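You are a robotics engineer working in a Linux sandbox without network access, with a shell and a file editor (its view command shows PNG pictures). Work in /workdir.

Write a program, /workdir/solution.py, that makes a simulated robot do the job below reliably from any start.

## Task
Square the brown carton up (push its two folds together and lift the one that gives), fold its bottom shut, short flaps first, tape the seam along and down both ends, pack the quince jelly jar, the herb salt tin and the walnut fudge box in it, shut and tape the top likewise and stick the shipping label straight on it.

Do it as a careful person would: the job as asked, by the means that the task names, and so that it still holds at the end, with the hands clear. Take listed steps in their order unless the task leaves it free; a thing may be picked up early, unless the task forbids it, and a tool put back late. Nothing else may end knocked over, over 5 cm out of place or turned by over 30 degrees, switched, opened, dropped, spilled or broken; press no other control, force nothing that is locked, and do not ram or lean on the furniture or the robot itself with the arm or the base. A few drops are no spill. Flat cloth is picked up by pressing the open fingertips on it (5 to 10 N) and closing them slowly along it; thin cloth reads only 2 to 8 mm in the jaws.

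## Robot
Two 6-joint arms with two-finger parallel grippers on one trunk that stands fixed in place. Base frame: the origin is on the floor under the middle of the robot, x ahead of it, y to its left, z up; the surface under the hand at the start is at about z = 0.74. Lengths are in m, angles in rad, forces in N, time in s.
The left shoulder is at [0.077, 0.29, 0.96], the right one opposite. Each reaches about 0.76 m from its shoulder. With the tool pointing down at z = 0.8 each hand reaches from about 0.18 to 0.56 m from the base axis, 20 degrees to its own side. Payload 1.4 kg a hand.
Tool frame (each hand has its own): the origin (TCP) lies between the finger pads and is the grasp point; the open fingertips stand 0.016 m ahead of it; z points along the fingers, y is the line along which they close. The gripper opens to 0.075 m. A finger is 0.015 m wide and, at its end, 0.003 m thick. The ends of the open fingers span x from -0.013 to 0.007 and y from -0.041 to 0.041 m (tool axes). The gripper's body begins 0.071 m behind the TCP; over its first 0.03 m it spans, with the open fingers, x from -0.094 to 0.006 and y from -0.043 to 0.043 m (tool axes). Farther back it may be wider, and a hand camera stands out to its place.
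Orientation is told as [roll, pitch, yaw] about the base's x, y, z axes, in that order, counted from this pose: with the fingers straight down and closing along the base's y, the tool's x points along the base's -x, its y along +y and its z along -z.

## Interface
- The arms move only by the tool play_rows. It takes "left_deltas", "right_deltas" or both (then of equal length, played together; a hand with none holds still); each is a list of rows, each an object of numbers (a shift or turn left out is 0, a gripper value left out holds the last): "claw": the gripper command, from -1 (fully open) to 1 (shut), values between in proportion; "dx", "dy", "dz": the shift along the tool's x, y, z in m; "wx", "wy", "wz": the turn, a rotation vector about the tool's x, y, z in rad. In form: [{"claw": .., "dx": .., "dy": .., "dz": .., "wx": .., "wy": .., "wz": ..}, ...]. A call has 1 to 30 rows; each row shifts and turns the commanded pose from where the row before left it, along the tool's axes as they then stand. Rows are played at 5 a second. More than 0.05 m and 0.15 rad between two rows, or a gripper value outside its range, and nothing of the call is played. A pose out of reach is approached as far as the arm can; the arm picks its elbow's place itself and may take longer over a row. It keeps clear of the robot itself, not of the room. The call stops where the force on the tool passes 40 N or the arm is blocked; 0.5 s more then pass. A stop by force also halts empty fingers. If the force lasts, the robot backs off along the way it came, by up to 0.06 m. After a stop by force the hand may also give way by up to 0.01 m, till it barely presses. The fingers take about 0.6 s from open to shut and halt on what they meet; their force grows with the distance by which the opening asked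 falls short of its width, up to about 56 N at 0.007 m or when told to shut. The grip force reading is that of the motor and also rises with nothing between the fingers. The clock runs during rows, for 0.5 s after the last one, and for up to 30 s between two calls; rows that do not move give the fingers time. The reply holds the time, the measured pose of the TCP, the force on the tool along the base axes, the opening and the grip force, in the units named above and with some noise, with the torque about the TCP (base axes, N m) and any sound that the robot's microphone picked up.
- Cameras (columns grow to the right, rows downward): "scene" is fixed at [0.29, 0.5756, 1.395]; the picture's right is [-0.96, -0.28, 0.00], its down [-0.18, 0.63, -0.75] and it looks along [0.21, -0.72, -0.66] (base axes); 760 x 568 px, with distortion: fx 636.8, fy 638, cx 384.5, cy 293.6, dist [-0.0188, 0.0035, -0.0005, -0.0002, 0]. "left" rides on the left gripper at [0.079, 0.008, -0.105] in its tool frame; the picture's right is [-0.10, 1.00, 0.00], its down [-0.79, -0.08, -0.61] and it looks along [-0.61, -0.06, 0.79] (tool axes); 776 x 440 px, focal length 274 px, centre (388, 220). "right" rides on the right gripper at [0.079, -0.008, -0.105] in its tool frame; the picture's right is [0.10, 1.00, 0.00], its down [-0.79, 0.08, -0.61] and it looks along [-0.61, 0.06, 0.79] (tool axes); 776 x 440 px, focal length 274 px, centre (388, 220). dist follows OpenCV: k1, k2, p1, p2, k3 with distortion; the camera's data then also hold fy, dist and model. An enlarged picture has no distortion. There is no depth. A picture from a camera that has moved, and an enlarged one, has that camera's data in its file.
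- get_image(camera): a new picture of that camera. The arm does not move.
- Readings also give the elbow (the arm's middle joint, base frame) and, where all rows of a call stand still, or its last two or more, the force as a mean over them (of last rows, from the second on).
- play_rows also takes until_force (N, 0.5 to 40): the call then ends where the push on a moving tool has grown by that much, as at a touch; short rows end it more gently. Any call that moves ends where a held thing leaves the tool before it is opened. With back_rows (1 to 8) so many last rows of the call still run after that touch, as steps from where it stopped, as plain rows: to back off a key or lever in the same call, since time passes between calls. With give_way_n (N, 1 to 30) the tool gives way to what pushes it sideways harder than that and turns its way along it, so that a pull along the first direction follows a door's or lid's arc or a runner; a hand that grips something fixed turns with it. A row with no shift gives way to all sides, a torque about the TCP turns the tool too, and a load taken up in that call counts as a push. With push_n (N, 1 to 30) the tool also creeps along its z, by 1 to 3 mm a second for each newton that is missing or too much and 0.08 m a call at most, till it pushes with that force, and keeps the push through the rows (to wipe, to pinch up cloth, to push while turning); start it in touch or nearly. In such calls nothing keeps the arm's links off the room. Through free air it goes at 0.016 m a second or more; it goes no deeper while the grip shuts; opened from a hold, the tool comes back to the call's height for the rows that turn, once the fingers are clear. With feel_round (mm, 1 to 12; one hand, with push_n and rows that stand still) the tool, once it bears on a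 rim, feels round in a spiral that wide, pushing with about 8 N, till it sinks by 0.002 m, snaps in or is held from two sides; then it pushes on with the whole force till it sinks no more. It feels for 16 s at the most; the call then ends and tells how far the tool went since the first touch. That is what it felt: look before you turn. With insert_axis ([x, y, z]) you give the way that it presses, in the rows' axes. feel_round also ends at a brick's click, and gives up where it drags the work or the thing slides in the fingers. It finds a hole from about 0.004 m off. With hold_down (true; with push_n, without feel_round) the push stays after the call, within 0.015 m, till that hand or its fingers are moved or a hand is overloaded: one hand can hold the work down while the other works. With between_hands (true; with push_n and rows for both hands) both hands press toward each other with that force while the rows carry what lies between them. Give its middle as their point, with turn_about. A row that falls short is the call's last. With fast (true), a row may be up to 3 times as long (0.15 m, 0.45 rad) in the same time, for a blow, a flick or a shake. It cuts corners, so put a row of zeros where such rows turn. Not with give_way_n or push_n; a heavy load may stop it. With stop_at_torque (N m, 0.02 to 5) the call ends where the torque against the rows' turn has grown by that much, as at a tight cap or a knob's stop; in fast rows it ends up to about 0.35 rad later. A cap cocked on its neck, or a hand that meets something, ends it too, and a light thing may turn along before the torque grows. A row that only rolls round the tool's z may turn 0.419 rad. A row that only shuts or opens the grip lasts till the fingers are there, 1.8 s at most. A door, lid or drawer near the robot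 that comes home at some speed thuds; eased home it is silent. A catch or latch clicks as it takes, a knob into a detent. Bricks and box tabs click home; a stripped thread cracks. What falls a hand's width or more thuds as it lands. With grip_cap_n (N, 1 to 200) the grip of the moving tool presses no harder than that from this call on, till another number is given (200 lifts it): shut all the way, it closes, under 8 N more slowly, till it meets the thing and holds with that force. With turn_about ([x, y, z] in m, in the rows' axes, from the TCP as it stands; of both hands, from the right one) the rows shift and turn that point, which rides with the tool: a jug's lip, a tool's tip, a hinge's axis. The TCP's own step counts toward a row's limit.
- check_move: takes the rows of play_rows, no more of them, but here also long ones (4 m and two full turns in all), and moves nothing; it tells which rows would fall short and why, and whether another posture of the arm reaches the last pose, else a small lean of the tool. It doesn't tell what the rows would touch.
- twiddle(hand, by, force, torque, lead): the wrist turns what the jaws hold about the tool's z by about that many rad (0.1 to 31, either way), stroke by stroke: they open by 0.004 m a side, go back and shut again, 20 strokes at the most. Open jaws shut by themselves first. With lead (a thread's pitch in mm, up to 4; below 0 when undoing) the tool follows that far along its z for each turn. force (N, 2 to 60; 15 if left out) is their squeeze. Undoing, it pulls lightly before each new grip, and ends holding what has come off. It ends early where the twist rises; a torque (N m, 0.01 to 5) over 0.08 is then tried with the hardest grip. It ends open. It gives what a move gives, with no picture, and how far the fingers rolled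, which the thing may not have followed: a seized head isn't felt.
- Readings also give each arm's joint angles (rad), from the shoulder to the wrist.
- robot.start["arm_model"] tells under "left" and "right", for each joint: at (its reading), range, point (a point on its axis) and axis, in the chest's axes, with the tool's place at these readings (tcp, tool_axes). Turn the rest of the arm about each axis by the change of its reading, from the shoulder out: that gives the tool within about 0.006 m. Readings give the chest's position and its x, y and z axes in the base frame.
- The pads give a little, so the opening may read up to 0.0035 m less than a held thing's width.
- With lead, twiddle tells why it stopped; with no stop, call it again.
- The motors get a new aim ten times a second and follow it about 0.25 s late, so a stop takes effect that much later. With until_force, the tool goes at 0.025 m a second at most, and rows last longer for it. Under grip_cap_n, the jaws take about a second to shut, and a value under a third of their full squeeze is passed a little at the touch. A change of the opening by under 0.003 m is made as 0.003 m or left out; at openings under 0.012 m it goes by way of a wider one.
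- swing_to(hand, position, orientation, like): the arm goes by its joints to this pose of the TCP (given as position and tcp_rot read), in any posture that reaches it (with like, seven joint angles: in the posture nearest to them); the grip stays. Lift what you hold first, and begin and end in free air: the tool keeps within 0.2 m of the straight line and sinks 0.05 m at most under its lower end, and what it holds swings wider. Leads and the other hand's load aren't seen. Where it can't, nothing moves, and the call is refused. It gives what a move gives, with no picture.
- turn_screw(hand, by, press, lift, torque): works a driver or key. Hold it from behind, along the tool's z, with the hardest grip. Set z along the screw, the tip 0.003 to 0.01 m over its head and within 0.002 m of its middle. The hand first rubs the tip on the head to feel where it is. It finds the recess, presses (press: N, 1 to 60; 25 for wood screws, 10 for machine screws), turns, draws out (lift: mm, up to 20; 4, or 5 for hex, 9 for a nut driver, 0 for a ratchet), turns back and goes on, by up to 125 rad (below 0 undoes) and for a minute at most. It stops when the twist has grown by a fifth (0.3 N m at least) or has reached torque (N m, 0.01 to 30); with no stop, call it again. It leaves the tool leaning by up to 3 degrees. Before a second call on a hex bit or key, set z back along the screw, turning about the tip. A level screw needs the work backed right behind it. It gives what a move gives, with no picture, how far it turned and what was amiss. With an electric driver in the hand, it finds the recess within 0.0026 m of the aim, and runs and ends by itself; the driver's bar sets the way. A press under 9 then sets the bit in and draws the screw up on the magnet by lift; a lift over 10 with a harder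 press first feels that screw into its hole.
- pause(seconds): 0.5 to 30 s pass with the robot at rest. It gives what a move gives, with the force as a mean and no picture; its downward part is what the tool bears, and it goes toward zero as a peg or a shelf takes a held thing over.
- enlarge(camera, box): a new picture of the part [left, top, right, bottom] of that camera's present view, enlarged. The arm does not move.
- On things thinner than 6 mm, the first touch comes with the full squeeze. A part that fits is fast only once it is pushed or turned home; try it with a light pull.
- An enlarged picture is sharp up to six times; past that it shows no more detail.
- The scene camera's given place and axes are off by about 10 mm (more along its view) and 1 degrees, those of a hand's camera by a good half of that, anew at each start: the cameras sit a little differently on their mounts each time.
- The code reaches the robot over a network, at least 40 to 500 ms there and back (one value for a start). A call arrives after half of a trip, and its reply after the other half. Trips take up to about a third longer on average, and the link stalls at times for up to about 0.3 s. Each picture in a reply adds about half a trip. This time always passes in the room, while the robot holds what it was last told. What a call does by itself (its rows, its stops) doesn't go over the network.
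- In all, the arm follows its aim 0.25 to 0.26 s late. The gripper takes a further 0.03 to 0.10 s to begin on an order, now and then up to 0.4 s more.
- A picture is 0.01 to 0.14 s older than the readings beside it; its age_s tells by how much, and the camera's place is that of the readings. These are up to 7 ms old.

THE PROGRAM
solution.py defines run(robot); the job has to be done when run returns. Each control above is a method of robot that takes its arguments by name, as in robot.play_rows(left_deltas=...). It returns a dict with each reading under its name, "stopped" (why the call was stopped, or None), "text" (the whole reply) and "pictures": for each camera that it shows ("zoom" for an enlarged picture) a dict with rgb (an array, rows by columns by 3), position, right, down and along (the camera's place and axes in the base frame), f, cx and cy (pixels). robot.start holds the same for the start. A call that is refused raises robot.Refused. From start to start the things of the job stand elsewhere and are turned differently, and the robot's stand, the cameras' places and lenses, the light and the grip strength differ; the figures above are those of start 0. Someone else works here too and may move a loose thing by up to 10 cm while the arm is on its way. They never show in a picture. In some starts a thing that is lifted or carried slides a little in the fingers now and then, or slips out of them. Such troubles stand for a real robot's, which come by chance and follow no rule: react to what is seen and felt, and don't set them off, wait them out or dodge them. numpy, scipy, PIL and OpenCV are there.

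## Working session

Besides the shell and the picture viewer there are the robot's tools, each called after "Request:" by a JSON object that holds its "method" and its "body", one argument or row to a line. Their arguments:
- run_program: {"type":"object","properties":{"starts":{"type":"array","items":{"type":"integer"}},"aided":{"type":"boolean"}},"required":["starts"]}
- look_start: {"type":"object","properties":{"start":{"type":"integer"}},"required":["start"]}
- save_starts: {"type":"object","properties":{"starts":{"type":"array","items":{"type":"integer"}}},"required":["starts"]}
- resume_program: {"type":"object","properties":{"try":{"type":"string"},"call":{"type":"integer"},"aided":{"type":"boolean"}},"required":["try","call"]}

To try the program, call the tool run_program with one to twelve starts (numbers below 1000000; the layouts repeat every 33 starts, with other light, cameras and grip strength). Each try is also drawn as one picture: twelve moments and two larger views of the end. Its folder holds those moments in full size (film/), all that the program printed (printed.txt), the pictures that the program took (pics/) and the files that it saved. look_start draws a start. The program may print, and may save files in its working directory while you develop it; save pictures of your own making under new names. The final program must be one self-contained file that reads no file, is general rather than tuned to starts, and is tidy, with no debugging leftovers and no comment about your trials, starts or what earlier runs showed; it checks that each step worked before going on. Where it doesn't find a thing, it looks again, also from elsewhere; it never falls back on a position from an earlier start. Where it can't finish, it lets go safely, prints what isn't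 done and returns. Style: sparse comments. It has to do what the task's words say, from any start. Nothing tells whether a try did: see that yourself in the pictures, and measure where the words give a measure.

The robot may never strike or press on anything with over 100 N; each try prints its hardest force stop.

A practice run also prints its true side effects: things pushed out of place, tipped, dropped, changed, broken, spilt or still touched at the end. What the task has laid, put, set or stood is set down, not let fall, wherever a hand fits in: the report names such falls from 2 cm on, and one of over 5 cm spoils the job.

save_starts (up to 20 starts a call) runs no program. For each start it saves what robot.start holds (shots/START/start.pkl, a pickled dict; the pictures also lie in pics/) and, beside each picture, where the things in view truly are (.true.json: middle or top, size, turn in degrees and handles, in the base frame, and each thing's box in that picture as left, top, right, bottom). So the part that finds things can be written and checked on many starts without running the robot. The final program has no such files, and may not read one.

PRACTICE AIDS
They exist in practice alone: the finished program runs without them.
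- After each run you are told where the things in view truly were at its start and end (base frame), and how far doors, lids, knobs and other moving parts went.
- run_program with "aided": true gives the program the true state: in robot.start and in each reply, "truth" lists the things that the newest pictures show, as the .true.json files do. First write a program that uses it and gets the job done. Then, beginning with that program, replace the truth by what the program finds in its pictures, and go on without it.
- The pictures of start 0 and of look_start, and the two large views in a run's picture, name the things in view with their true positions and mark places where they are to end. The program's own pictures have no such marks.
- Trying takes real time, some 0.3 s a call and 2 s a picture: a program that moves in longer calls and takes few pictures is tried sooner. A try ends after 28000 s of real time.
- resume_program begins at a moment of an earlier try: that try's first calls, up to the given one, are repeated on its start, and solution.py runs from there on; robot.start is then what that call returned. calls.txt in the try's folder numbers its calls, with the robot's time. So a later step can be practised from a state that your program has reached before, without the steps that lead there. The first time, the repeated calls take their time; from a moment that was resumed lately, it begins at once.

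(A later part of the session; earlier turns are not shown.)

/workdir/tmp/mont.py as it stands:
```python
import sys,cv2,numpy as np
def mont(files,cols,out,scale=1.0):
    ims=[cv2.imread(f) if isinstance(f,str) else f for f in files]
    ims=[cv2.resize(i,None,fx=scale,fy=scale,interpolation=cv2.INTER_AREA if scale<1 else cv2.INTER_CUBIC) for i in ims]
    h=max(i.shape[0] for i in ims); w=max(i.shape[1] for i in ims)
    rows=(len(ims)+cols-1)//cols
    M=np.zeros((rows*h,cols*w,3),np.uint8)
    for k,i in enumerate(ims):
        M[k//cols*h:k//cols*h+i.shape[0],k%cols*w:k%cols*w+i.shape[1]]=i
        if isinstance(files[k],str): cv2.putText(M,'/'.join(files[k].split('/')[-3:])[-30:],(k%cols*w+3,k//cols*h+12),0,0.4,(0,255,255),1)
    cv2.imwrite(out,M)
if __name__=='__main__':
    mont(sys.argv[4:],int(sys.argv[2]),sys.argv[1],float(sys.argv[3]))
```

```bash
cd /workdir; cat src/f_survey.py src/i_shut.py src/j_pack.py
```

```text
# ---------------------------------------------------------------- getting to know the robot and the table

ASIDE = {hand: fk(hand, np.array([-.7, -.3, 1.9, 1.1, 1.57, 0])) for hand in HANDS}
UNKNOWN = {'low': box(np.eye(4), [.2, -1, .7], [1.2, 1, .85]), 'far': box(np.eye(4), [.6, -1, .7], [1.2, 1, 1.1])}
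SIGHTS = {'right': [(.45, -.17)] * 8 + [(.45, -.55)] * 2, 'left': [(.45, -.15)] * 8 + [(.45, .15)] * 2}


def survey_poses(rig, hand):
    """Postures as unlike one another as can be, from each of which the camera looks at the table."""
    q = np.random.default_rng(0).uniform([-.7, -.6, .9, -.8, .6, -1.8], [1.2, 1.1, 2.5, 1.35, 2.5, 1.8], (60000, 6))
    T = fk(hand, q)
    q = q[(T[:, 2, 3] > 0.88) & (T[:, 0, 3] > 0.24) & (T[:, 2, 2] < -0.3)]
    chosen = []
    for target in SIGHTS[hand][::-1]:
        u, v, depth = apply(inv(fk(hand, q) @ rig[hand].lens), [*target, TABLE]).T
        good = q[(abs(u) < 0.45 * depth) & (abs(v / depth + 0.28) < 0.17) & (abs(depth - 0.37) < 0.11)][:600]
        good = good[rig[hand].clearance(good, hand_points(OPEN), rig.solids(hand), most=0.05) > 0.035]
        others = np.array(chosen or [good.mean(0)])
        chosen.append(good[np.linalg.norm((good[:, None] - others) * [2, 2, 2, 1.5, 1.5, 1], axis=2).min(1).argmax()])
    order = [ik(hand, rig[hand].aim)[0]]
    while chosen:
        order.append(chosen.pop(int(np.argmin(np.linalg.norm(np.array(chosen) - order[-1], axis=1)))))
    return fk(hand, np.array(order[1:]))


def look_around(rig):
    """Views from the hands, the joint angles read at each, and views from the scene camera."""
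    views, angles, scenes = [], [], [rig.view('scene', margin=0.015)]
    rig.things['unknown'] = UNKNOWN
    rig.travel(**ASIDE, jaws=dict.fromkeys(HANDS, OPEN))
    for hand in HANDS:
        for T in survey_poses(rig, hand):
            rig.travel(**{hand: T})
            views.append(rig.view(hand, margin=0.004))
            angles.append(rig[hand].joints())
        rig.travel(**{hand: ASIDE[hand]})
    del rig.things['unknown']
    return views, np.array(angles), scenes + [rig.view('scene', margin=0.015)]


# How far off may be: each arm's joints, its camera and its tool in a plain posture, then the flat carton.
DOUBT = np.r_[np.tile(np.r_[rad([.4, .8, .7, 4, 2, 4]), .006, .006, .009, rad([.6] * 3), .006, .006, .004,
                            rad([.8, .8, .1])], 2), 1, 1, 1]
PLAIN = np.array([0, .23, 1.58, 1.33, 1.57, 0])
FINGER_ENDS = np.array([[.007, -.0386, .016], [.007, .0386, .016]])
ROUNDS = ((15, 0), (5, 0), (3, 0), (8, .03), (6, .02), (4, .012), (2, .008), (1.2, .004), (.8, .003))


def skew(A, B, u, v):
    """By what angle the rays u and v of the cameras A and B miss each other."""
    u, v, t = (A[..., :3, :3] @ u[..., None])[..., 0], (B[..., :3, :3] @ v[..., None])[..., 0], (B - A)[..., :3, 3]
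    a, b = np.cross(t, u), np.cross(t, v)
    return (a * v).sum(1) / np.sqrt((a * a + b * b).sum(1))


def matches(views):
    """Pairs of views and their rays to the same features."""
    sift, rays, looks, pairs = cv2.SIFT_create(1500, contrastThreshold=0.012), [], [], []
    for view in views:
        mask = cv2.erode(view.free.astype(np.uint8), np.ones((13, 13)))
        spots, look = sift.detectAndCompute(cv2.cvtColor(view.rgb, cv2.COLOR_RGB2GRAY), mask)
        rays.append(view.rays(np.array([spot.pt for spot in spots]) - 0.25))
        looks.append(np.sqrt(look / look.sum(1, keepdims=True)))
    for i, j in zip(*np.triu_indices(len(views), 1)):
        unlike = 2 - 2 * looks[i] @ looks[j].T
        first, second = np.partition(unlike, 1, axis=1)[:, :2].T
        mate = unlike.argmin(1)
        sure = (first < 0.6 * second) & (unlike.argmin(0)[mate] == np.arange(len(mate)))
        u, v = rays[i][sure], rays[j][mate[sure]]
        near = np.abs(skew(views[i].T, views[j].T, u, v)) < 0.15
        u, v = u[near], v[near]
        if len(u) >= 12:
            agree = cv2.findEssentialMat(u[:, :2], v[:, :2], np.eye(3), cv2.RANSAC, .999, 1.2 / views[i].f)[1]
            if agree is not None and agree.sum() >= 10:
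                pairs += [(i, j, u[k], v[k]) for k in np.flatnonzero(agree)[::1 + agree.sum() // 40]]
    need(len(pairs) > 200, 'the cameras see too little to be calibrated')
    return [np.array(column) for column in zip(*pairs)]


def fingertips(views, lens):
    """The pixels of the two open fingertips, which are dark in all views of a hand."""
    light = np.percentile([cv2.cvtColor(view.rgb, cv2.COLOR_RGB2GRAY) for view in views], 80, axis=0)
    pixels = []
    for Y in apply(inv(lens), FINGER_ENDS):
        left, top = (Y[:2] / Y[2] * views[0].f + views[0].centre - 50).astype(int)
        patch = light[top:top + 110, left:left + 100]
        blobs = cv2.connectedComponents(np.uint8(patch < np.percentile(patch, [5, 70]).mean()))[1]
        rows, columns = np.nonzero(blobs == 1 + np.bincount(blobs[-1], minlength=2)[1:].argmax())
        pixels.append([left + columns[rows < rows.min() + 2].mean(), top + rows.min() - 0.5])
    return np.array(pixels)


def calibrate(rig, views, angles):
    """Finds the joints' offsets and the cameras' true places from features, fingertips and the flat carton."""
    i, j, u, v = matches(views)
    tips = [fingertips([view for view in views if view.camera == hand], rig[hand].lens) for hand in HANDS]

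    def footing(hand, y):
        return nudge(shift(fk(hand, PLAIN)[:3, 3]), y[12:]) @ shift(-fk(hand, PLAIN + y[:6])[:3, 3])

    def cameras(x):
        return np.vstack([footing(hand, y) @ nudge(fk(hand, q + y[:6]), y[6:12]) @ rig[hand].lens
                          for hand, q, y in zip(HANDS, np.split(angles, 2), np.split(x[:-3], 2))])

    def misses(x, sightings):
        C = cameras(x)
        parts = [skew(C[i], C[j], u, v) * views[0].f]
        for hand, y, pixels in zip(HANDS, np.split(x[:-3], 2), tips):
            Y = apply(inv(nudge(np.eye(4), y[6:12]) @ rig[hand].lens), FINGER_ENDS)
            parts += [(Y[:, :2] / Y[:, 2:] * views[0].f + views[0].centre - pixels).ravel()] * 6
        for k, P, normals in sightings:
            Y = apply(inv(C[k]) @ planar(*x[-3:]), P)
            parts.append((unit(Y) * normals).sum(1) * views[k].f)
        return np.concatenate(parts)

    def sighting(k, reach):
        P, side, _, offset = views[k].edges(*flat_carton(x[-3:])[0], reach)
        P, side, offset = (part[np.isfinite(offset)] for part in (P, side, offset))
        normals = unit(np.cross(P + side * offset[:, None] - views[k].eye, np.cross(side, P - views[k].eye)))
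        return k, apply(inv(planar(*x[-3:])), P), normals @ views[k].T[:3, :3]

    x = np.zeros(len(DOUBT))
    for scale, reach in ROUNDS:
        if reach and not x[-3:].any():
            x[-3:] = find_flat(views)
        sightings = [sighting(k, reach) for k in range(len(views)) if reach]
        for _ in range(2):
            r = misses(x, sightings)
            J = np.array([misses(x + d, sightings) - r for d in np.eye(len(x)) * 1e-6]).T / 1e-6
            w = 0.3 / (scale ** 2 + r ** 2)
            x -= np.linalg.solve(J.T @ (J * w[:, None]) + np.diag(DOUBT ** -2), J.T @ (w * r) + x / DOUBT ** 2)
        for view, T in zip(views, cameras(x)):
            view.T = T
    need(np.median(np.abs(r)) < 1, 'the cameras could not be calibrated')
    for (hand, arm), y in zip(rig.arms.items(), np.split(x[:-3], 2)):
        arm.adjust(y[:6], footing(hand, y))
        arm.mount, arm.aim = nudge(np.eye(4), y[6:12]), arm.now()
    rig.debug_cal(x, r[:len(i)], r[len(i):])
    return x[-3:]


def align_scene(views, parts, middle):
    """The correction of the scene camera's place under which the outlines of the known parts fit its views."""
    def motion(x):
        return pose(rotv(x[3:]), x[:3]) @ shift(-middle)

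    def model(x):
        return [([(frame @ inv(motion(x)), *size) for frame, *size in solids], tint) for solids, tint in parts]

    x = scan(views, model, [np.r_[middle, 0, 0, 0]], 0.06, 0.006)[0]
    return inv(motion(fit(views, model, x, (.02, .02, .015, .015, .015, .02), (.012, .012, .008, .005, .003, .003))[0]))
# ---------------------------------------------------------------- shutting an end

def fold_short_flaps(rig):
    """Each hand bends a short flap in with the pad of a finger, both at once so that the carton stays put."""
    c, flaps, width = rig.carton, dict(zip(HANDS, SHORTS)), 0.04
    most = {'left': 124 if c.upright() else 140, 'right': 140}  # the left flap must not be bent onto the tin
    slant, tilt, side = grid(range(-48, 49, 8), range(0, 61, 6), (-1, 1))
    R = rx(-rad(tilt)) @ slanted(slant, side)
    pads = np.c_[0 * side + 0.003, -side * width / 2, 0 * side + 0.014]
    options = pose(R) @ shift(-pads)
    points, cost = beyond_tips(width), abs(slant) * .003 + abs(tilt - 15) * .006
    creases = {hand: c.flap(*flaps[hand], 0) for hand in HANDS}
    F = {hand: pose(axes(creases[other_of(hand)][:3, 3] - T[:3, 3], T[:3, 0]), T[:3, 3])
         for hand, T in creases.items()}

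    def spot(hand, part, out=0.0, up=0.0):
        return F[hand] @ shift(rx(rad(most[hand]) * part) @ [0, 0.055 + up, -CARD / 2 - out])

    def bent(part):
        return c.but(flaps={flaps[hand]: rad(most[hand]) * part for hand in HANDS})

    H = {}
    for hand in HANDS * 2:
        other = other_of(hand)
        stages = [(spot(hand, *way), {**rig.solids(carton=bent(way[0]).solids([flaps[hand]])),
                                      **(rig[other].solids(spot(other, *way) @ H[other], width) if H else {})})
                  for way in ((0, .025, .03), (0,), (.3,), (.6,), (.92,))]
        k = rig[hand].select('fold a short flap', options, stages, points, cost, .015)
        H[hand], rig[hand].point = options[k], pads[k]

    def follow(parts, force, step, *off):
        pushes = {hand: F[hand][:3, :3] @ rx(rad(most[hand]) * parts[-1]) @ EZ * force for hand in HANDS}
        rig.move(**{hand: [spot(hand, part, *off) @ H[hand] for part in parts] for hand in HANDS}, step=step,
                 pushes=pushes)

    rig.travel(**{hand: spot(hand, 0, .025, .03) @ H[hand] for hand in HANDS}, jaws=dict.fromkeys(HANDS, width))
    rig.confirm()
    rig.expect(bent(0.58))
    follow([0], 0, .015, .008)
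    rig.settle(*HANDS)
    follow([.06], 2.5, .012)
    for first, last in ((.06, .22), (.22, .5), (.5, .75), (.75, 1)):
        follow(np.linspace(first, last, 5), 3.3, .012)
    rig.call('pause', seconds=4)
    rig.debug('bent')
    follow(np.linspace(1, .47, 8), 0, .02)
    rig.move(**{hand: rig[hand].aim @ shift(-EZ * .03) for hand in HANDS})
    for arm in rig.arms.values():
        arm.point = TIP
    rig.review()


def pinch_end(rig, flap, others):
    """The left hand takes an upright long flap by its near end. Returns the hold."""
    c, way = rig.carton, 1 if flap == FRONT else -1
    holds, slant, _ = pinches(way * np.arange(48, 97, 8), -way * np.array([.08, .07]), 0.018)
    solids = {**rig.solids(carton=c.solids([flap, *SHORTS])), **others}
    stages = [(c.flap(*flap, rad(angle)), solids, -EZ * 2) for angle in (0, 40, 76)]
    H = holds[rig['left'].select('bend a long flap', holds, stages, hand_points(0.01), abs(abs(slant) - 80) * .002)]
    A = c.flap(*flap) @ H
    rig.travel(left=A @ shift(-EZ * 0.045), jaws={'left': 0.04})
    rig.confirm()
    rig.expect(c.but(flaps={flap: rad(45), **dict.fromkeys(SHORTS, rad(87))}))
    rig.move(left=A, step=0.015)
    rig.settle('left')
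    rig.grip('left', [.02, .01, 0], 4)
    pinched(rig, 'left')
    return H


def bend(rig, flap, H, first, last, down):
    poses = [rig.carton.flap(*flap, rad(angle)) @ H for angle in np.linspace(first, last, 8)]
    rig.move(left=poses, step=0.012, pushes={'left': -EZ * down})


def let_spring(rig, flap, H):
    bend(rig, flap, H, 80, 48, 0)
    rig.grip('left', 0.025, 3)
    rig.move(left=rig['left'].aim @ shift(-EZ * 0.05), step=0.02)
    rig.review()


def bend_front_flap(rig):
    """Bends the first long flap till it stays half shut, while the right hand holds the short ones down."""
    c = rig.carton
    lid = c.lid()
    tilt, aside = grid(range(8, 29, 2), np.arange(.012, .041, .004))
    holds = pose(rx(-rad(tilt)) @ axes(-EZ, EY), np.c_[0 * tilt, aside, 0 * tilt - 0.011]) @ shift(-TIP)
    back = 7 + np.clip(np.degrees(c.flaps.get(BACK, 0)), -4, 0)
    stages = [(lid @ shift([0, .01, .06]), rig.solids(carton=c.folded(0, back, 80).solids())),
              *((lid, rig.solids(carton=c.folded(angle, back).solids(SHORTS))) for angle in (0, 20, 40, 60, 75))]
    hold = lid @ holds[rig['right'].select('hold the short flaps', holds, stages, hand_points(OPEN))]
    H = pinch_end(rig, FRONT, rig['right'].solids(hold, OPEN, -EZ * 4))
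    rig.travel(right=raised(hold, 0.035) @ shift(-EZ * 0.03), jaws={'right': OPEN})
    rig.settle('right')
    rig.move(right=[raised(hold, 0.03), hold], step=0.015, pushes={'right': -EZ * 4})
    rig.debug('held')
    need(rig['right'].now()[2, 3] < hold[2, 3] + 0.016, 'the short flaps do not go down')
    bend(rig, FRONT, H, 0, 80, 2)
    rig.debug('rolled')
    rig.move(right=raised(hold, 0.02) @ shift(-EZ * 0.045), pushes={'right': 0 * EZ})
    rig.believe(c.folded(80, 0, 90))
    rig.travel(right=REST['right'])
    let_spring(rig, FRONT, H)


def bend_back_flap(rig):
    H = pinch_end(rig, BACK, {})
    rig.press(left=-EZ * 2.5)
    bend(rig, BACK, H, 0, 80, 2.5)
    rig.call('pause', seconds=4)
    rig.debug('rolled')
    let_spring(rig, BACK, H)


def hold_shut(rig, others):
    """The left hand presses both long flaps down with its open fingertips, and stays clear of the other solids."""
    shut, point = rig.carton.folded(90, 90, 90), np.array([.005, 0, .016])
    lid = shut.lid()
    tilt, along = grid(range(30, 76, 5), (.04, .06, .08))
    holds = pose(ry(rad(tilt)) @ axes(-EZ, EX), along[:, None] * EX) @ shift(-point)
    around = rig.solids(carton=shut.solids([FRONT, BACK, *SHORTS]))
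    stages = [(raised(lid, 0.07), rig.solids()), *((lid, {**around, **solids}, -EZ * 17) for solids in others),
              (raised(lid, 0.025), grown(others[-1], 0.01))]
    cost = tilt * .004 + along * 2
    H = lid @ holds[rig['left'].select('hold the flaps down', holds, stages, hand_points(.03), cost, .02)]
    rig['left'].point = point
    rig.things['carton'] = shut.folded(40, 40).solids()
    rig.travel(left=raised(H, 0.08), jaws={'left': OPEN})
    rig.confirm()
    rig.expect(shut, shut.folded(48, 48, 87))
    rig.move(left=raised(H, 0.05))
    rig.settle('left')
    angles, radius = rad(np.r_[np.linspace(40, 90, 14), 90, 90]), 0.058
    widths = np.minimum(OPEN, SHORT + CARD - 2 * radius * np.sin(angles) + CARD * np.cos(angles))
    pushes = -EZ * np.interp(np.arange(16), [-1, 3, 8, 15], [0, 5, 8, 11])[:, None]
    rig.play({'left': [raised(H, radius * np.cos(angle)) for angle in angles]}, {'left': widths}, {'left': pushes})
    rig.debug('pressed')
    need(rig['left'].now()[2, 3] < H[2, 3] + 0.012, 'the long flaps do not go down')
    rig.believe(shut)
    return rig.see_carton(shut)
# ---------------------------------------------------------------- loose things

# For each: its width in the jaws, their opening, their squeeze, its weight and its centre of mass.
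GRIPS = {'box': (.05, OPEN, 12, 1.2, (0, 0, .018)), 'jar': (.054, OPEN, 25, 2.2, (0, 0, .037)),
         'tin': (.052, OPEN, 20, 1.2, (0, 0, .03)), 'gun': (.022, .055, 200, 4.5, (.02, 0, .029))}
# For each good: its place on the carton's floor, its lean toward the middle, the tool's pitch, and the grip's place.
STOWAGE = {'box': ((0, -.038), -20, -5, .01), 'jar': ((0, .034), 12, 10, 0), 'tin': ((.067, .03), 12, 5, 0)}
FLOOR = 2 * CARD + 0.0005


def over(rig, name, G):
    return [(raised(G, up), rig.solids(None, [name])) for up in (0, .06)]


def pick_up(rig, hand, name, holds, cost=0.0):
    """Takes a thing with the best of the holds and lifts it a little. Returns the hold as it came out."""
    arm, (width, jaws, squeeze, weight, centre) = rig[hand], GRIPS[name]
    for _ in range(5):
        before = rig.places[name]
        roll = np.abs(arm.angles(before @ holds)[:, 5]) * 0.05
        H = holds[arm.select(f'take the {name}', holds, over(rig, name, before), hand_points(jaws), cost + roll)]
        rig.travel(**{hand: raised(before @ H, 0.065)}, jaws={hand: jaws})
        G = rig.see(name, hand)
        if (np.array(gap(G, before)) > [0.02, 0.2]).any():
            continue
        rig.move(**{hand: [raised(G @ H, 0.045), G @ H]}, step=0.02)
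        rig.settle(hand)
        rig.grip(hand, 0, grip_cap_n=squeeze)
        if abs(arm.width - width) < 0.006:
            H = inv(G) @ arm.now()
            arm.carry(apply(inv(H), points_of(name)), weight, apply(inv(H), centre), (name, H))
            del rig.things[name]
            rig.move(**{hand: raised(G @ H, 0.03)}, step=0.02)
            return H
        let_go(rig, hand, jaws)
        rig.move(**{hand: raised(G @ H, 0.065)})
    raise Failed(f'the {name} could not be gripped')


def let_go(rig, hand, width):
    rig[hand].carry()
    rig[hand].point = TIP
    rig.grip(hand, width, 4, grip_cap_n=200)


def put_down(rig, hand, G):
    name, H = rig[hand].held
    rig.travel(**{hand: raised(G @ H, 0.03)})
    rig.move(**{hand: raised(G @ H, 0.004)}, step=0.012)
    rig[hand].carry()
    rig.note(name, G)
    rig.move(**{hand: raised(G @ H, -0.001)}, step=0.005)
    let_go(rig, hand, GRIPS[name][1])
    rig.move(**{hand: raised(G @ H, 0.065)})
    rig.see(name, hand)


def holds_on(name, pitches, along=0.0):
    """The tool's poses on a good, with the fingertips a little under its top, and the pitch of each."""
    yaw, pitch = grid((0, 180) if name == 'box' else range(0, 360, 15), pitches)
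    R = rz(rad(yaw)) @ ry(rad(pitch)) @ axes(-EZ, EX)
    depth = 0.018 if name == 'box' else 0.023
    return pose(R, rz(rad(yaw)) @ EX * along + EZ * (GOODS[name][2] - depth)) @ shift(-TIP), pitch


def move_good(rig, name, spots, cost, suits=lambda G: True):
    """The left hand takes a good to the cheapest free spot that suits."""
    holds, pitch = holds_on(name, range(-45, 36, 10))
    radius, P = np.hypot(*GOODS[name][:2]) / 2, np.c_[spots, np.full(len(spots), TABLE + 0.015)]
    cost = cost + 8 * np.maximum(0, radius + 0.035 - rig.room(P, [name]))
    inside = rig.on_table(P)
    spots = spots[inside > 0.036][np.argsort((cost + 5 * np.maximum(0, 0.055 - inside))[inside > 0.036])][:60]
    need(len(spots), f'there is no room for the {name}')
    arm, turns = rig['left'], pose(rz(rad(np.arange(0, 360, 10))))
    reach = np.mean([arm.solve(planar(*spot, 0) @ turns[::3, None] @ holds)[1] > 0.3 for spot in spots[:20]], (0, 1))
    H = pick_up(rig, 'left', name, holds, abs(abs(pitch) - 20) * .008 - reach)
    for spot in spots:
        G = planar(*spot, 0)
        q, margin = arm.solve(G @ turns @ H)
        good = (rig.room(apply(G @ turns, points_of(name)), [name]).min(1) > 0.015) & (margin > 0.15)
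        good[good] = [suits(G @ turn) for turn in turns[good]]
        k, merit = arm.best_of(turns @ H, over(rig, name, G), hand_points(OPEN), abs(q[:, 5]) * 0.1 + ~good)
        if merit > 0.5 and good[k]:
            put_down(rig, 'left', G @ turns[k])
            return
    raise Failed(f'there is no room for the {name}')


def make_room(rig, flat, sliding):
    """Moves the goods that stand where the carton or the left hand will pass."""
    half = Carton(flat, rad(45))
    states = [Carton(flat, FLAT), Carton(flat, rad(105)), *plan_standing(rig, half)[3],
              *(standing(*SPOT[False], rad(angle)) for angle in (45, 90, 140)), standing(*TURNED)]
    hand = [flat @ on_strip(-.145, 0) @ plan_opening(rig, flat)[0]]
    if sliding:
        hand += [T @ shift(-EX * .01) @ plan_slide(rig, rig.carton.frame, flat)[0]['left'] for T in (rig.carton.frame, flat)]
    swept = np.vstack([*(state.points() for state in states), *apply(np.array(hand), hand_points(0))])
    spots = np.c_[tuple(grid(np.arange(.27, .55, .02), np.arange(0, .42, .02)))]
    for name in sorted(GOODS, key=lambda name: -rig.places[name][1, 3]):
        low = swept[swept[:, 2] < TABLE + GOODS[name][2] + 0.03]
        if distance(rig.things[name][''], low).min() < 0.025:
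            away = np.linalg.norm(spots[:, None] - low[:, :2], axis=2).min(1) - GOODS[name][0] / 2
            near = np.linalg.norm(spots - rig.places[name][:2, 3], axis=1)
            move_good(rig, name, spots, near + 10 * np.maximum(0, 0.05 - away))


def stow(rig, name):
    """The right hand sets a good down in the carton, leaning so that the hand stays clear of the walls."""
    (x, y), lean, pitch, along = STOWAGE[name]
    holds = holds_on(name, [pitch], along)[0]

    def in_reach(G):
        return rig['right'].best_of(holds, over(rig, name, G), hand_points(OPEN))[1] > 0.6

    if not in_reach(rig.places[name]):
        spots = np.c_[tuple(grid(np.arange(.29, .48, .02), np.arange(-.06, .11, .02)))]
        move_good(rig, name, spots, np.linalg.norm(spots - [.32, -.02], axis=1), in_reach)
    rig.travel(left=REST['left'])
    pick_up(rig, 'right', name, holds)
    lid = rig.see_carton(rig.carton).lid()
    floor = planar(*lid[:2, 3], heading(lid[:3, 0]), TABLE + FLOOR)
    edge = -np.sign(y) * GOODS[name][1] / 2 * EY

    def inside(up, part):
        T = floor @ shift(np.array([x, y * part, up]) + edge) @ pose(rx(rad(lean) * part)) @ shift(-edge)
        return rig['right'].within_reach(T @ holds[0])

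    way = [inside(*point) for point in ((.198, 0), (.15, 0), (.1, .3), (.06, .75), (.015, 1))]
    rig.travel(right=way[0])
    rig.move(right=way[1:], step=0.025)
    rig.settle('right')
    rig.move(right=inside(-0.002, 1), step=0.008)
    rig.debug('stowed')
    let_go(rig, 'right', GOODS[name][1] + 0.01)
    del rig.places[name]
    rig.move(right=[inside(0, 1) @ shift(-EZ * 0.03), *way[2:0:-1], inside(0.18, 0)], step=0.025)
    rig.travel(right=REST['right'])
```

```bash
cd /workdir; cat src/k_tape.py src/l_label.py; cat tmp/build.py; cat tmp/dall_a.txt
```

```text
# ---------------------------------------------------------------- taping

# The roller's way: mm along the seam, mm over the lid, the handle's rise in degrees, N along, N up, and rows.
FAR_HALF = np.array([
    (-150, -48, 82, 0, 0, 0), (-135, -48, 84, 0, 0, 3), (-120.5, -48, 84, 1.5, 0, 4), (-120.5, -48, 84, 5.5, .5, 5),
    (-120.5, -35, 84, 5.5, .8, 3), (-120.5, -22, 84, 5.5, .8, 3), (-120.5, -8, 84, 5.5, .8, 3),
    (-120.5, -8, 84, 1.5, .5, 3), (-118.5, 6, 84, 1.5, .3, 2), (-110, 9, 83, 1.5, -.5, 2), (-110, 8.4, 82, 2.7, -5, 3),
    (-110, 9, 82, 1, -.5, 3), (-97, 13, 80, 1, 0, 3), (-97, 12, 80, .5, -6, 3), (-70, 12, 74, .5, -6, 4)])
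NEAR_HALF = np.array([
    FAR_HALF[-1], (0, 12, 56, .5, -6, 7), (50, 12, 48, .5, -6, 5), (98, 12, 43, .5, -6, 5), (100, 12, 42, .5, -2, 2),
    (110, 8.4, 42, 0, -1.5, 2), (110, 8.4, 42, -1.8, -5, 3), (111, 9, 41, 0, -1, 3), (121.5, 3, 39, 0, -.3, 2),
    (120.5, -9, 36, -1, -.3, 2), (120.5, -9, 36, -5.5, -.5, 4), (120.5, -22, 31, -5.5, -.8, 3),
    (120.5, -33, 30, -5.5, -.8, 3), (120.5, -43, 30, -5.5, -.8, 3)])
CUTS = np.array([NEAR_HALF[-1], *((120.5, -46, rise, -4.5, -.3, 3) for rise in range(38, 69, 6))])
BACKHAND = pose(ry(-rad(20)) @ axes(-EZ, EX), [-.045, -.017, .008]) @ shift(-TIP)
FOREHANDS = pose(ry(-rad(np.arange(10, 36, 6.0))) @ axes(-EZ, -EX), [-.06, -.017, .012]) @ shift(-TIP)


def gun_at(along, up, rise):
    """The gun's frame in the lid's."""
    R = ry(-rad(rise)) @ np.array([[-1.0, 0, 0], [0, 0, 1], [0, 1, 0]])
    return pose(R, np.array([along, 0, up]) / 1000) @ shift(-ROLLER)


def backhand_merit(rig, G):
    return rig['right'].best_of(BACKHAND[None], over(rig, 'gun', G), hand_points(.055), room=0.02)[1]


def stage_gun(rig):
    """Lays the tape gun aside, turned so that the right hand can take it as it has to for taping."""
    G, points = rig.places['gun'], points_of('gun')
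    x, y, yaw = grid(np.arange(.3, .53, .02), np.arange(-.74, -.5, .02), rad(np.arange(0, 61, 10)))
    spots = pose(rz(yaw), np.c_[x, y, 0 * x + TABLE])
    P = apply(spots, points[::2])
    busy = rings(SPOT[False], .2, [TABLE])
    if rig.carton.angle == FLAT:
        busy = np.vstack([busy, apply(flat_goal(rig), [[.3, -.1, 0], [.3, 0, 0], [.26, .12, 0]])])
    away = np.linalg.norm(P[:, :, None, :2] - busy[:, :2], axis=3).min((1, 2))
    cost = 8 * np.maximum(0, 0.1 - away) + np.hypot(x - .37, y + .66)
    cost += 99 * ((rig.on_table(apply(spots, [.03, 0, 0])) < 0.05) | (rig.room(P, ['gun']).min(1) < 0.02))
    best = (-9, None, None)
    for k in np.argsort(cost)[:150]:
        if 1 - cost[k] > best[0] and (merit := backhand_merit(rig, spots[k])) > 0.3:
            stages = over(rig, 'gun', spots[k]) + over(rig, 'gun', G)
            j, other = rig['right'].best_of(FOREHANDS, stages, hand_points(.055))
            best = max(best, (min(merit, other) - cost[k], spots[k], j), key=lambda plan: plan[0])
    need(best[0] > -1, 'there is no room for the tape gun')
    pick_up(rig, 'right', 'gun', FOREHANDS, 0.1 * np.abs(np.arange(len(FOREHANDS)) - best[2]))
    if rig.home is None:
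        rig.home = rig.places['gun']
    put_down(rig, 'right', best[1])


def return_gun(rig):
    stages = over(rig, 'gun', rig.home)
    merits = [rig['right'].best_of(H[None], stages, hand_points(.055))[1] for H in FOREHANDS]
    pick_up(rig, 'right', 'gun', FOREHANDS, -np.array(merits))
    put_down(rig, 'right', rig.home)


def gun_sweep(rig, lid, H, legs, margin=0.0):
    """The right arm and the gun as solids at each leg, as they stand and, with a margin, as they are told to."""
    arm, sweep, (width, _, _, weight, centre) = rig['right'], [], GRIPS['gun']
    for *place, along, up, _ in legs:
        G = lid @ gun_at(*place)
        q = arm.angles(G @ H)
        asked = leaning('right', q - arm.offsets, lid[:3, :3] @ [along, 0, up], apply(inv(H), ROLLER))
        asked = leaning('right', asked, EZ * weight, apply(inv(H), centre))
        sweep.append({**arm_solids('right', q, width, arm.footing), **solids_of('gun', G),
                      **told(grown(arm_solids('right', asked, width), margin))})
    return sweep


def roll_on(rig, lid, H, legs):
    """Goes from the first leg to the last, and lets the arm catch up after each."""
    for start, (*place, along, up, rows) in zip(legs, legs[1:]):
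        path = [lid @ gun_at(*point) @ H for point in np.linspace(start[:3], place, int(rows) + 1)[1:]]
        rig.play({'right': path}, pushes={'right': lid[:3, :3] @ [along, 0, up]})
        rig.debug_roller(lid, H, place, along, up)


def cut_tape(rig, lid, H):
    """Tips the gun till the blade is heard to cut, and draws it off the wall."""
    for legs in zip(CUTS, CUTS[1:]):
        roll_on(rig, lid, H, legs)
        if rig.sounds[-1:] == ['snap'] and legs[1][2] > 45:
            break
    along, up, rise = legs[1][:3]
    roll_on(rig, lid, H, [legs[1], (along, up, rise, 0, 0, 3), (along + 25, up, rise, 0, 0, 4)])


def hold_aside(rig, lid, H):
    """The left hand leaves the seam and holds the carton by the far edge of its lid."""
    arm, P = rig['left'], lid @ shift([.06, -.06, 0])
    sweep = gun_sweep(rig, lid, H, NEAR_HALF[:1]) + gun_sweep(rig, lid, H, [*NEAR_HALF[[2, 5, 8, 11, 13]], CUTS[5]], 0.025)
    hold = arm.choose('hold the carton', [(P, {**rig.solids(), **solids}, -EZ * 15) for solids in sweep],
                      lambda R: 0.4 * np.arccos(-R[:, 2, 2]))
    rig.press(left=0 * EZ)
    rig.move(left=raised(arm.aim, 0.025))
    arm.point = TIP
    rig.travel(left=raised(P @ hold, 0.025), jaws={'left': 0})
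    rig.move(left=P @ hold, step=0.01, pushes={'left': -EZ * 3})
    rig.press(left=-EZ * 15)


def tape_cover(views, F, lengths):
    """How much of a stretch along the frame's x is seen to be redder than the card beside it; nan if out of sight."""
    along, across = np.meshgrid(lengths, (-.055, .055, -.008, .008))
    P, rises = apply(F, np.stack([along, across, 0 * along], -1)), []
    for view in views:
        if unit(view.eye - F[:3, 3]) @ F[:3, 2] > 0.3:
            red = view.read(view.tinted((1, 0, 0), 1), P)
            rises.append(red[2:] - np.fmin(*red[:2]))
    rises = np.ma.median(np.ma.masked_invalid(np.reshape(rises, (-1, 2, len(lengths)))), 0) if rises else None
    return np.nan if rises is None or rises.count() < 0.7 * rises.size else (rises > 0.12).mean()


def taped(rig):
    """Whether tape is seen all along the seam and down both ends."""
    lid = rig.see_carton(rig.carton).lid()
    views = rig.glance(rig.carton.points())
    for hand, way, lengths in (('right', 0, np.arange(-.1, .101, .01)), ('right', -1, np.arange(-.005, .0151, .004)),
                               ('left', 1, np.arange(-.015, .0051, .004))):
        F = lid @ pose(ry(way * np.pi / 2), [way * (LONG / 2 + CARD), 0, -.025 * abs(way)])
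        for aside in (0, .5, -.5):
            if np.isnan(tape_cover(views, F, lengths)):
                views += rig.visit(hand, F[:3, 3], aside * F[:3, 1] - F[:3, 2] - 0.7 * EZ, 0.26)
        rig.debug_tape(views, F, lengths)
        if tape_cover(views, F, lengths) < 0.8:
            return False
    return True


def tape(rig):
    """Shuts the long flaps and runs one strip up the far wall, along the seam and down the near wall."""
    if backhand_merit(rig, rig.places['gun']) < 0.15:
        stage_gun(rig)
    lid = rig.carton.lid()
    lid = hold_shut(rig, gun_sweep(rig, lid, BACKHAND, FAR_HALF[[1, 6, 9, -1]])).lid()
    H = pick_up(rig, 'right', 'gun', BACKHAND[None])
    rig['right'].point = apply(inv(H), ROLLER)
    rig.travel(right=lid @ gun_at(*FAR_HALF[0, :3]) @ H)
    rig.settle('right')
    rig.press(left=-EZ * 17)
    rig.mark('ready%d' % rig.carton.upright())
    lay_strip(rig, lid, H)


def lay_strip(rig, lid, H):
    rig.sounds.clear()
    roll_on(rig, lid, H, FAR_HALF)
    hold_aside(rig, lid, H)
    roll_on(rig, lid, H, NEAR_HALF[:-1])
    whole = 'snap' not in rig.sounds
    roll_on(rig, lid, H, NEAR_HALF[-2:])
    cut_tape(rig, lid, H)
    rig.debug('cut')
    rig.press(left=0 * EZ)
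    rig.move(left=raised(rig['left'].aim, 0.03))
    rig.debug('lifted')
    rig.travel(left=REST['left'])
    rig.debug('left gone')
    put_down(rig, 'right', rig.places['gun'])
    need(taped(rig) and whole, 'the tape does not run all the way')
# ---------------------------------------------------------------- the label

def plan_label(rig, L, lid):
    """A pinch on the label's overhanging corner, how the label tips in it on the stand, and its place on the lid."""
    slant, side, roll, turn, first, last = grid(range(15, 76, 15), (-1, 1), (-1, 1), (0, 180), range(0, 31, 5),
                                                (5, 10, 15))
    ahead, up = np.c_[np.cos(rad(slant)), -side * np.sin(rad(slant)), 0 * slant], roll[:, None] * EZ
    tips = np.c_[0 * slant - 0.03, side * 0.02, 0 * slant]
    holds = pose(np.stack([np.cross(up, ahead), up, ahead], -1), tips) @ shift(-TIP)

    def tipped(pitch, across):
        corner = np.c_[0 * slant + LABEL[0] / 2, -side * across, 0 * slant]
        return shift(corner) @ pose(rotv(np.cross(EZ, ahead) * rad(pitch)[:, None])) @ shift(-corner)

    taken = tipped(first, 0.02)
    places = pose(rz(rad(turn))) @ shift(side[:, None] * EY * 0.037)
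    laid = places @ tipped(last, LABEL[1] / 2)
    meeting = pose((taken @ holds)[:, :3, :3], tips) @ shift(-TIP)
    low = pose((laid @ holds)[:, :3, :3], apply(places @ holds, TIP) + EZ * 0.006) @ shift(-TIP)
    options = np.array([meeting @ shift(-EZ * 0.04), meeting, taken @ holds, laid @ holds, low @ shift(-EZ * 0.04)])
    k = rig['left'].select('place the label', options, [(T, rig.solids()) for T in (L, L, L, lid, lid)],
                           beyond_tips(0.01), first * .012 + last * .015 + abs(slant - 60) * .003, 0.008)
    return holds[k], meeting[k], taken[k], places[k], laid[k], low[k]


def take_label(rig, lid):
    """The left hand pinches the label's overhanging corner and lifts it off its stand. Returns the plan for it."""
    L = raised(rig.see('label', 'left', closely=True), LABEL_HEIGHT)
    H, meeting, taken, place, laid, low = plan_label(rig, L, lid)
    rig.travel(left=L @ meeting @ shift(-EZ * 0.04), jaws={'left': 0.035})
    rig.move(left=L @ meeting, step=0.015)
    rig.settle('left')
    parts = np.linspace(0, 1, 7)
    rig.play({'left': [between(L @ meeting, L @ taken @ H, t) for t in parts] + [L @ taken @ H] * 2},
             {'left': 0.024 * (1 - parts)})
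    rig.move(left=raised(rig['left'].aim, 0.025), step=0.008)
    rig['left'].carry(apply(inv(H), shell([*-LABEL / 2, 0], [*LABEL / 2, 0], .02)))
    return H, lid @ place, lid @ laid @ H, lid @ low


def see_label(rig, L, loose):
    """How the label lies off the pose L, as a motion in the level plane, and how much of its outline is there."""
    def motion(x):
        return shift(L[:3, 3] + [*x[:2], 0]) @ pose(rz(x[2])) @ shift(-L[:3, 3])

    def model(x):
        return [([plate(nudge(motion(x) @ L, [0, 0, *x[3:], 0]), -LABEL / 2, LABEL / 2, 0)], LIGHT)]

    views = rig.glance(apply(L, shell([-.09] * 3, [.09] * 3, 1)))
    for aside in (.5, 0, None):
        x, share, errors = fit(views, model, np.zeros(6), [.01, .01, .2, *np.array([.005, .15, .15]) * loose],
                               (.02, .012, .008, .004, .003))
        rig.debug_label(views, L, x, share, errors)
        if aside is None or (share > 0.6 and errors[:2].max() < 0.003):
            return motion(x), share
        views += rig.visit('right', L[:3, 3], [.3, aside, -1], 0.28)


def stick_label(rig):
    """The left hand lays the label on one half of the lid; the right one presses it on, part by part."""
    left, lid = rig['left'], rig.see_carton(rig.carton).lid()
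    H, D, T, low = take_label(rig, lid)
    rig.travel(left=raised(T, 0.03))
    rig.settle('left')
    left.carry()
    off, share = see_label(rig, left.now() @ inv(H), 1)
    need(share > 0.3, 'the label is not in the fingers')
    back = rig.see_carton(rig.carton).lid() @ inv(lid)
    D, T, low = back @ D, back @ inv(off) @ T, back @ inv(off) @ low
    dabs = [D @ shift([u, v, 0]) for u, v in ((.025, 0), (.042, 0), (.008, 0), (-.012, 0), (-.04, 0))]
    stages = [*((dabs[0], {**rig.solids(), **left.solids(low @ shift(-EZ * back), .01)}) for back in (0, .04)),
              (raised(dabs[0], .04), {**rig.solids(), **left.solids(raised(T, .03), .01)}),
              (dabs[1], rig.solids()), (dabs[-1], rig.solids())]
    K = rig['right'].choose('press the label on', stages, lambda R: 0.5 * np.arccos(-R[:, 2, 2]))

    def dab(P):
        rig.move(right=[raised(P @ K, .015), raised(P @ K, .003)], step=.015)
        rig.move(right=P @ K, step=.005, pushes={'right': -EZ * 6})

    def lift():
        rig.press(right=0 * EZ)
        rig.move(right=raised(rig['right'].aim, .015))

    rig.move(left=raised(T, 0.02))
    rig.settle('left')
    rig.move(left=[T, low], step=.008)
    rig.travel(right=raised(dabs[0] @ K, .04), jaws={'right': 0})
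    dab(dabs[0])
    rig.grip('left', .008, 3)
    rig.move(left=raised(low, .002) @ shift(-EZ * .04), step=.008)
    rig.travel(left=REST['left'])
    for P in dabs[1:]:
        lift()
        dab(P)
    lift()
    rig.travel(right=REST['right'])
    rig.label = D


def check_label(rig):
    off, share = see_label(rig, rig.label, 0.02)
    need(share > 0.3, 'the label is not on the lid')
    need(abs(heading(off[:3, 0])) < rad(10), 'the label is on askew')
"""builds the self-contained solution: python tmp/build.py [out]"""
import glob,re,sys,ast
src=[open(f).read().strip('\n') for f in sorted(glob.glob('/workdir/src/[a-z]_*.py'))]
text='\n\n\n'.join(src)+'\n'
lines=[l for l in text.split('\n') if not re.match(r'\s*(rig|self)\.(debug\w*|mark)\(',l)]
text='\n'.join(lines)
ast.parse(text)
for k,l in enumerate(lines):
    if len(l)>120: print('long',k+1,len(l),l.strip()[:70])
    if re.search('debug|mark\(',l): print('left',k+1,l)
open(sys.argv[1] if len(sys.argv)>1 else '/workdir/solution.py','w').write(text)
print(len(lines),'lines')
```

```bash
cd /workdir; sleep 200; cat tmp/dall_a.txt; cat tmp/dall.py; cat tmp/t1.py; cat tmp/f.sh
```

```text
0 (28s,733s): off [ 2 -2] [0 3]; gun[ 360 -660]10; box[390   0]; jar[410 -20]; tin[410 -20]
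1 (67s,758s): off [ 3 -1] [-7 -1]; gun[ 360 -660]10; jar[490 260]; slide[25  0]0; box[310 -20]; jar[310 -20]; tin[310 -20]
2 (71s,756s): off [-4 -1] [-1 -1]; jar[390 200]; slide[25  0]0; box[310 -20]; jar[310 -20]; tin[310 -20]
3 (34s,763s): off [-5  2] [-2  1]; gun[ 360 -660]10; jar[530 180]; slide[25 30]0; box[330 -20]; jar[330 -20]; tin[330 -20]
4 (51s,778s): off [0 0] [0 2]; gun[ 360 -680]0; jar[550 120]; box[370 180]; slide[24  1]-20; CLOSE turn_over 318 {'l:tin ': -2}; CLOSE sweep 275 {'l:tin ': -1}; box[370 -20]; jar[370 -20]; tin[370 -20]
5 (19s,0s): off [0 0] [4 0]; [0 0s] HITCH the flat carton lies out of reach; EXC ^^^^^^^^^; File "/workdir/src/m_job.py", line 152, in persist; rig.debug('HITCH ' + reason); ~~~~~~~~~^^^^^^^^^^^^^^^^^^^; File "/workdir/dev/lab.py", line 138, in debug; if tag.startswith('HITCH'): print(f'[{s.n} {s.t:.0f}s]',tag); assert not DRY,tag; ^^^^^^^; AssertionError: HITCH the flat carton lies out of reach
6 (29s,736s): off [-1  2] [3 1]; gun[ 360 -640]10; jar[430 320]; box[350 -20]; jar[350 -20]; tin[350 -20]
"""dry runs over layouts: python tmp/dall.py steps(comma) layouts..."""
import sys,os; os.environ['DRY']='1'; os.environ['OMP_NUM_THREADS']='1'; os.environ['OPENBLAS_NUM_THREADS']='1'; sys.path.insert(0,'/workdir/dev')
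import io,contextlib,multiprocessing,traceback
from dry import Dummy
from lab import *
import lab
OPT['quiet']=True
def spy(name,f):
    o=getattr(lab,name)
    def w(*a,**k):
        r=o(*a,**k); t=f(r,*a)
        if t: print(' ',t)
        return r
    setattr(lab,name,w)
spy('slide_flat',lambda r,g,D:f"slide{mm(D[:2,3]-g.c0[:2,3])}{deg(wrap(heading(D[:3,0])-heading(g.c0[:3,0]))):.0f}")
spy('flat_goal',lambda r,g:setattr(g,'c0',g.carton.frame))
spy('put_down',lambda r,g,h,G:f"{g.cur}{mm(G[:2,3])}"+(f"{deg(heading(G[:3,0])):.0f}" if g.cur=='gun' else '') if caller(3)!='lay_strip' and caller(3)!='return_gun' else 0)
def one(n):
    f=io.StringIO(); t=time.time(); d=Dummy(n)
    with contextlib.redirect_stdout(f):
        try: start(d,eval(sys.argv[1]))
        except Exception: print('EXC',traceback.format_exc()[-400:])
    L=[]
    for l in f.getvalue().split('\n'):
        l=l.strip().split(' z=')[0]
        if l and l not in L and not any(k in l for k in os.environ.get('SKIP','zzz').split(',')): L.append(l)
    return f'{n} ({time.time()-t:.0f}s,{d.t:.0f}s): '+'; '.join(L)
with multiprocessing.Pool(2) as p:
    for r in p.imap(one,list(map(int,sys.argv[2:])) or range(33)): print(r[:420],flush=True)
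import sys; sys.path.insert(0,'/workdir/tmp'); sys.path.insert(0,'/workdir/dev')
from lab import *
from mont import mont
def draw(v,solids,tint,reach=.004,im=None):
    im=np.ascontiguousarray(v.rgb[...,::-1]).copy() if im is None else im
    im[~v.free]=im[~v.free]//2+np.array([60,0,0],np.uint8)
    P,side,_,off=v.edges(list(solids.values()),tint,reach)
    for p,o in zip(v.pixels(P),off):
        cv2.circle(im,(int(p[0]*8),int(p[1]*8)),14,(0,0,255) if np.isnan(o) else (0,255,0) if abs(o)<.0025 else (0,255,255),-1,cv2.LINE_AA,3)
    return im,off
if __name__=='__main__':
    ims=[]
    for a in sys.argv[2:]:
        views,guesses,radius,t=pickle.load(open(f'runs/{sys.argv[1]}/fit_{a}.pkl','rb'))
        for v in views[:4]:
            im,off=draw(v,t.solids(),CARDBOARD); ims.append(cv2.resize(im,(776,int(776*im.shape[0]/im.shape[1])))[:500]); print(a,v.camera,len(off),np.isfinite(off).sum(),(abs(off)<.0025).sum())
    mont(ims,2,'/workdir/tmp/m.png',.9)
#!/bin/bash
# filtered printed.txt: f.sh RUN [cols]
grep -v "^   [0-9]" /workdir/runs/$1/log.txt | grep -v "TEXT.*rip$" | grep -v "^     p=" | grep -v "^  low" | sed 's/ up=-1.00//; s/bb=90 fb=90 lb=90 rb=90/shut/; s/rot=\[[^]]*\] //' | cut -c1-${2:-200}
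```

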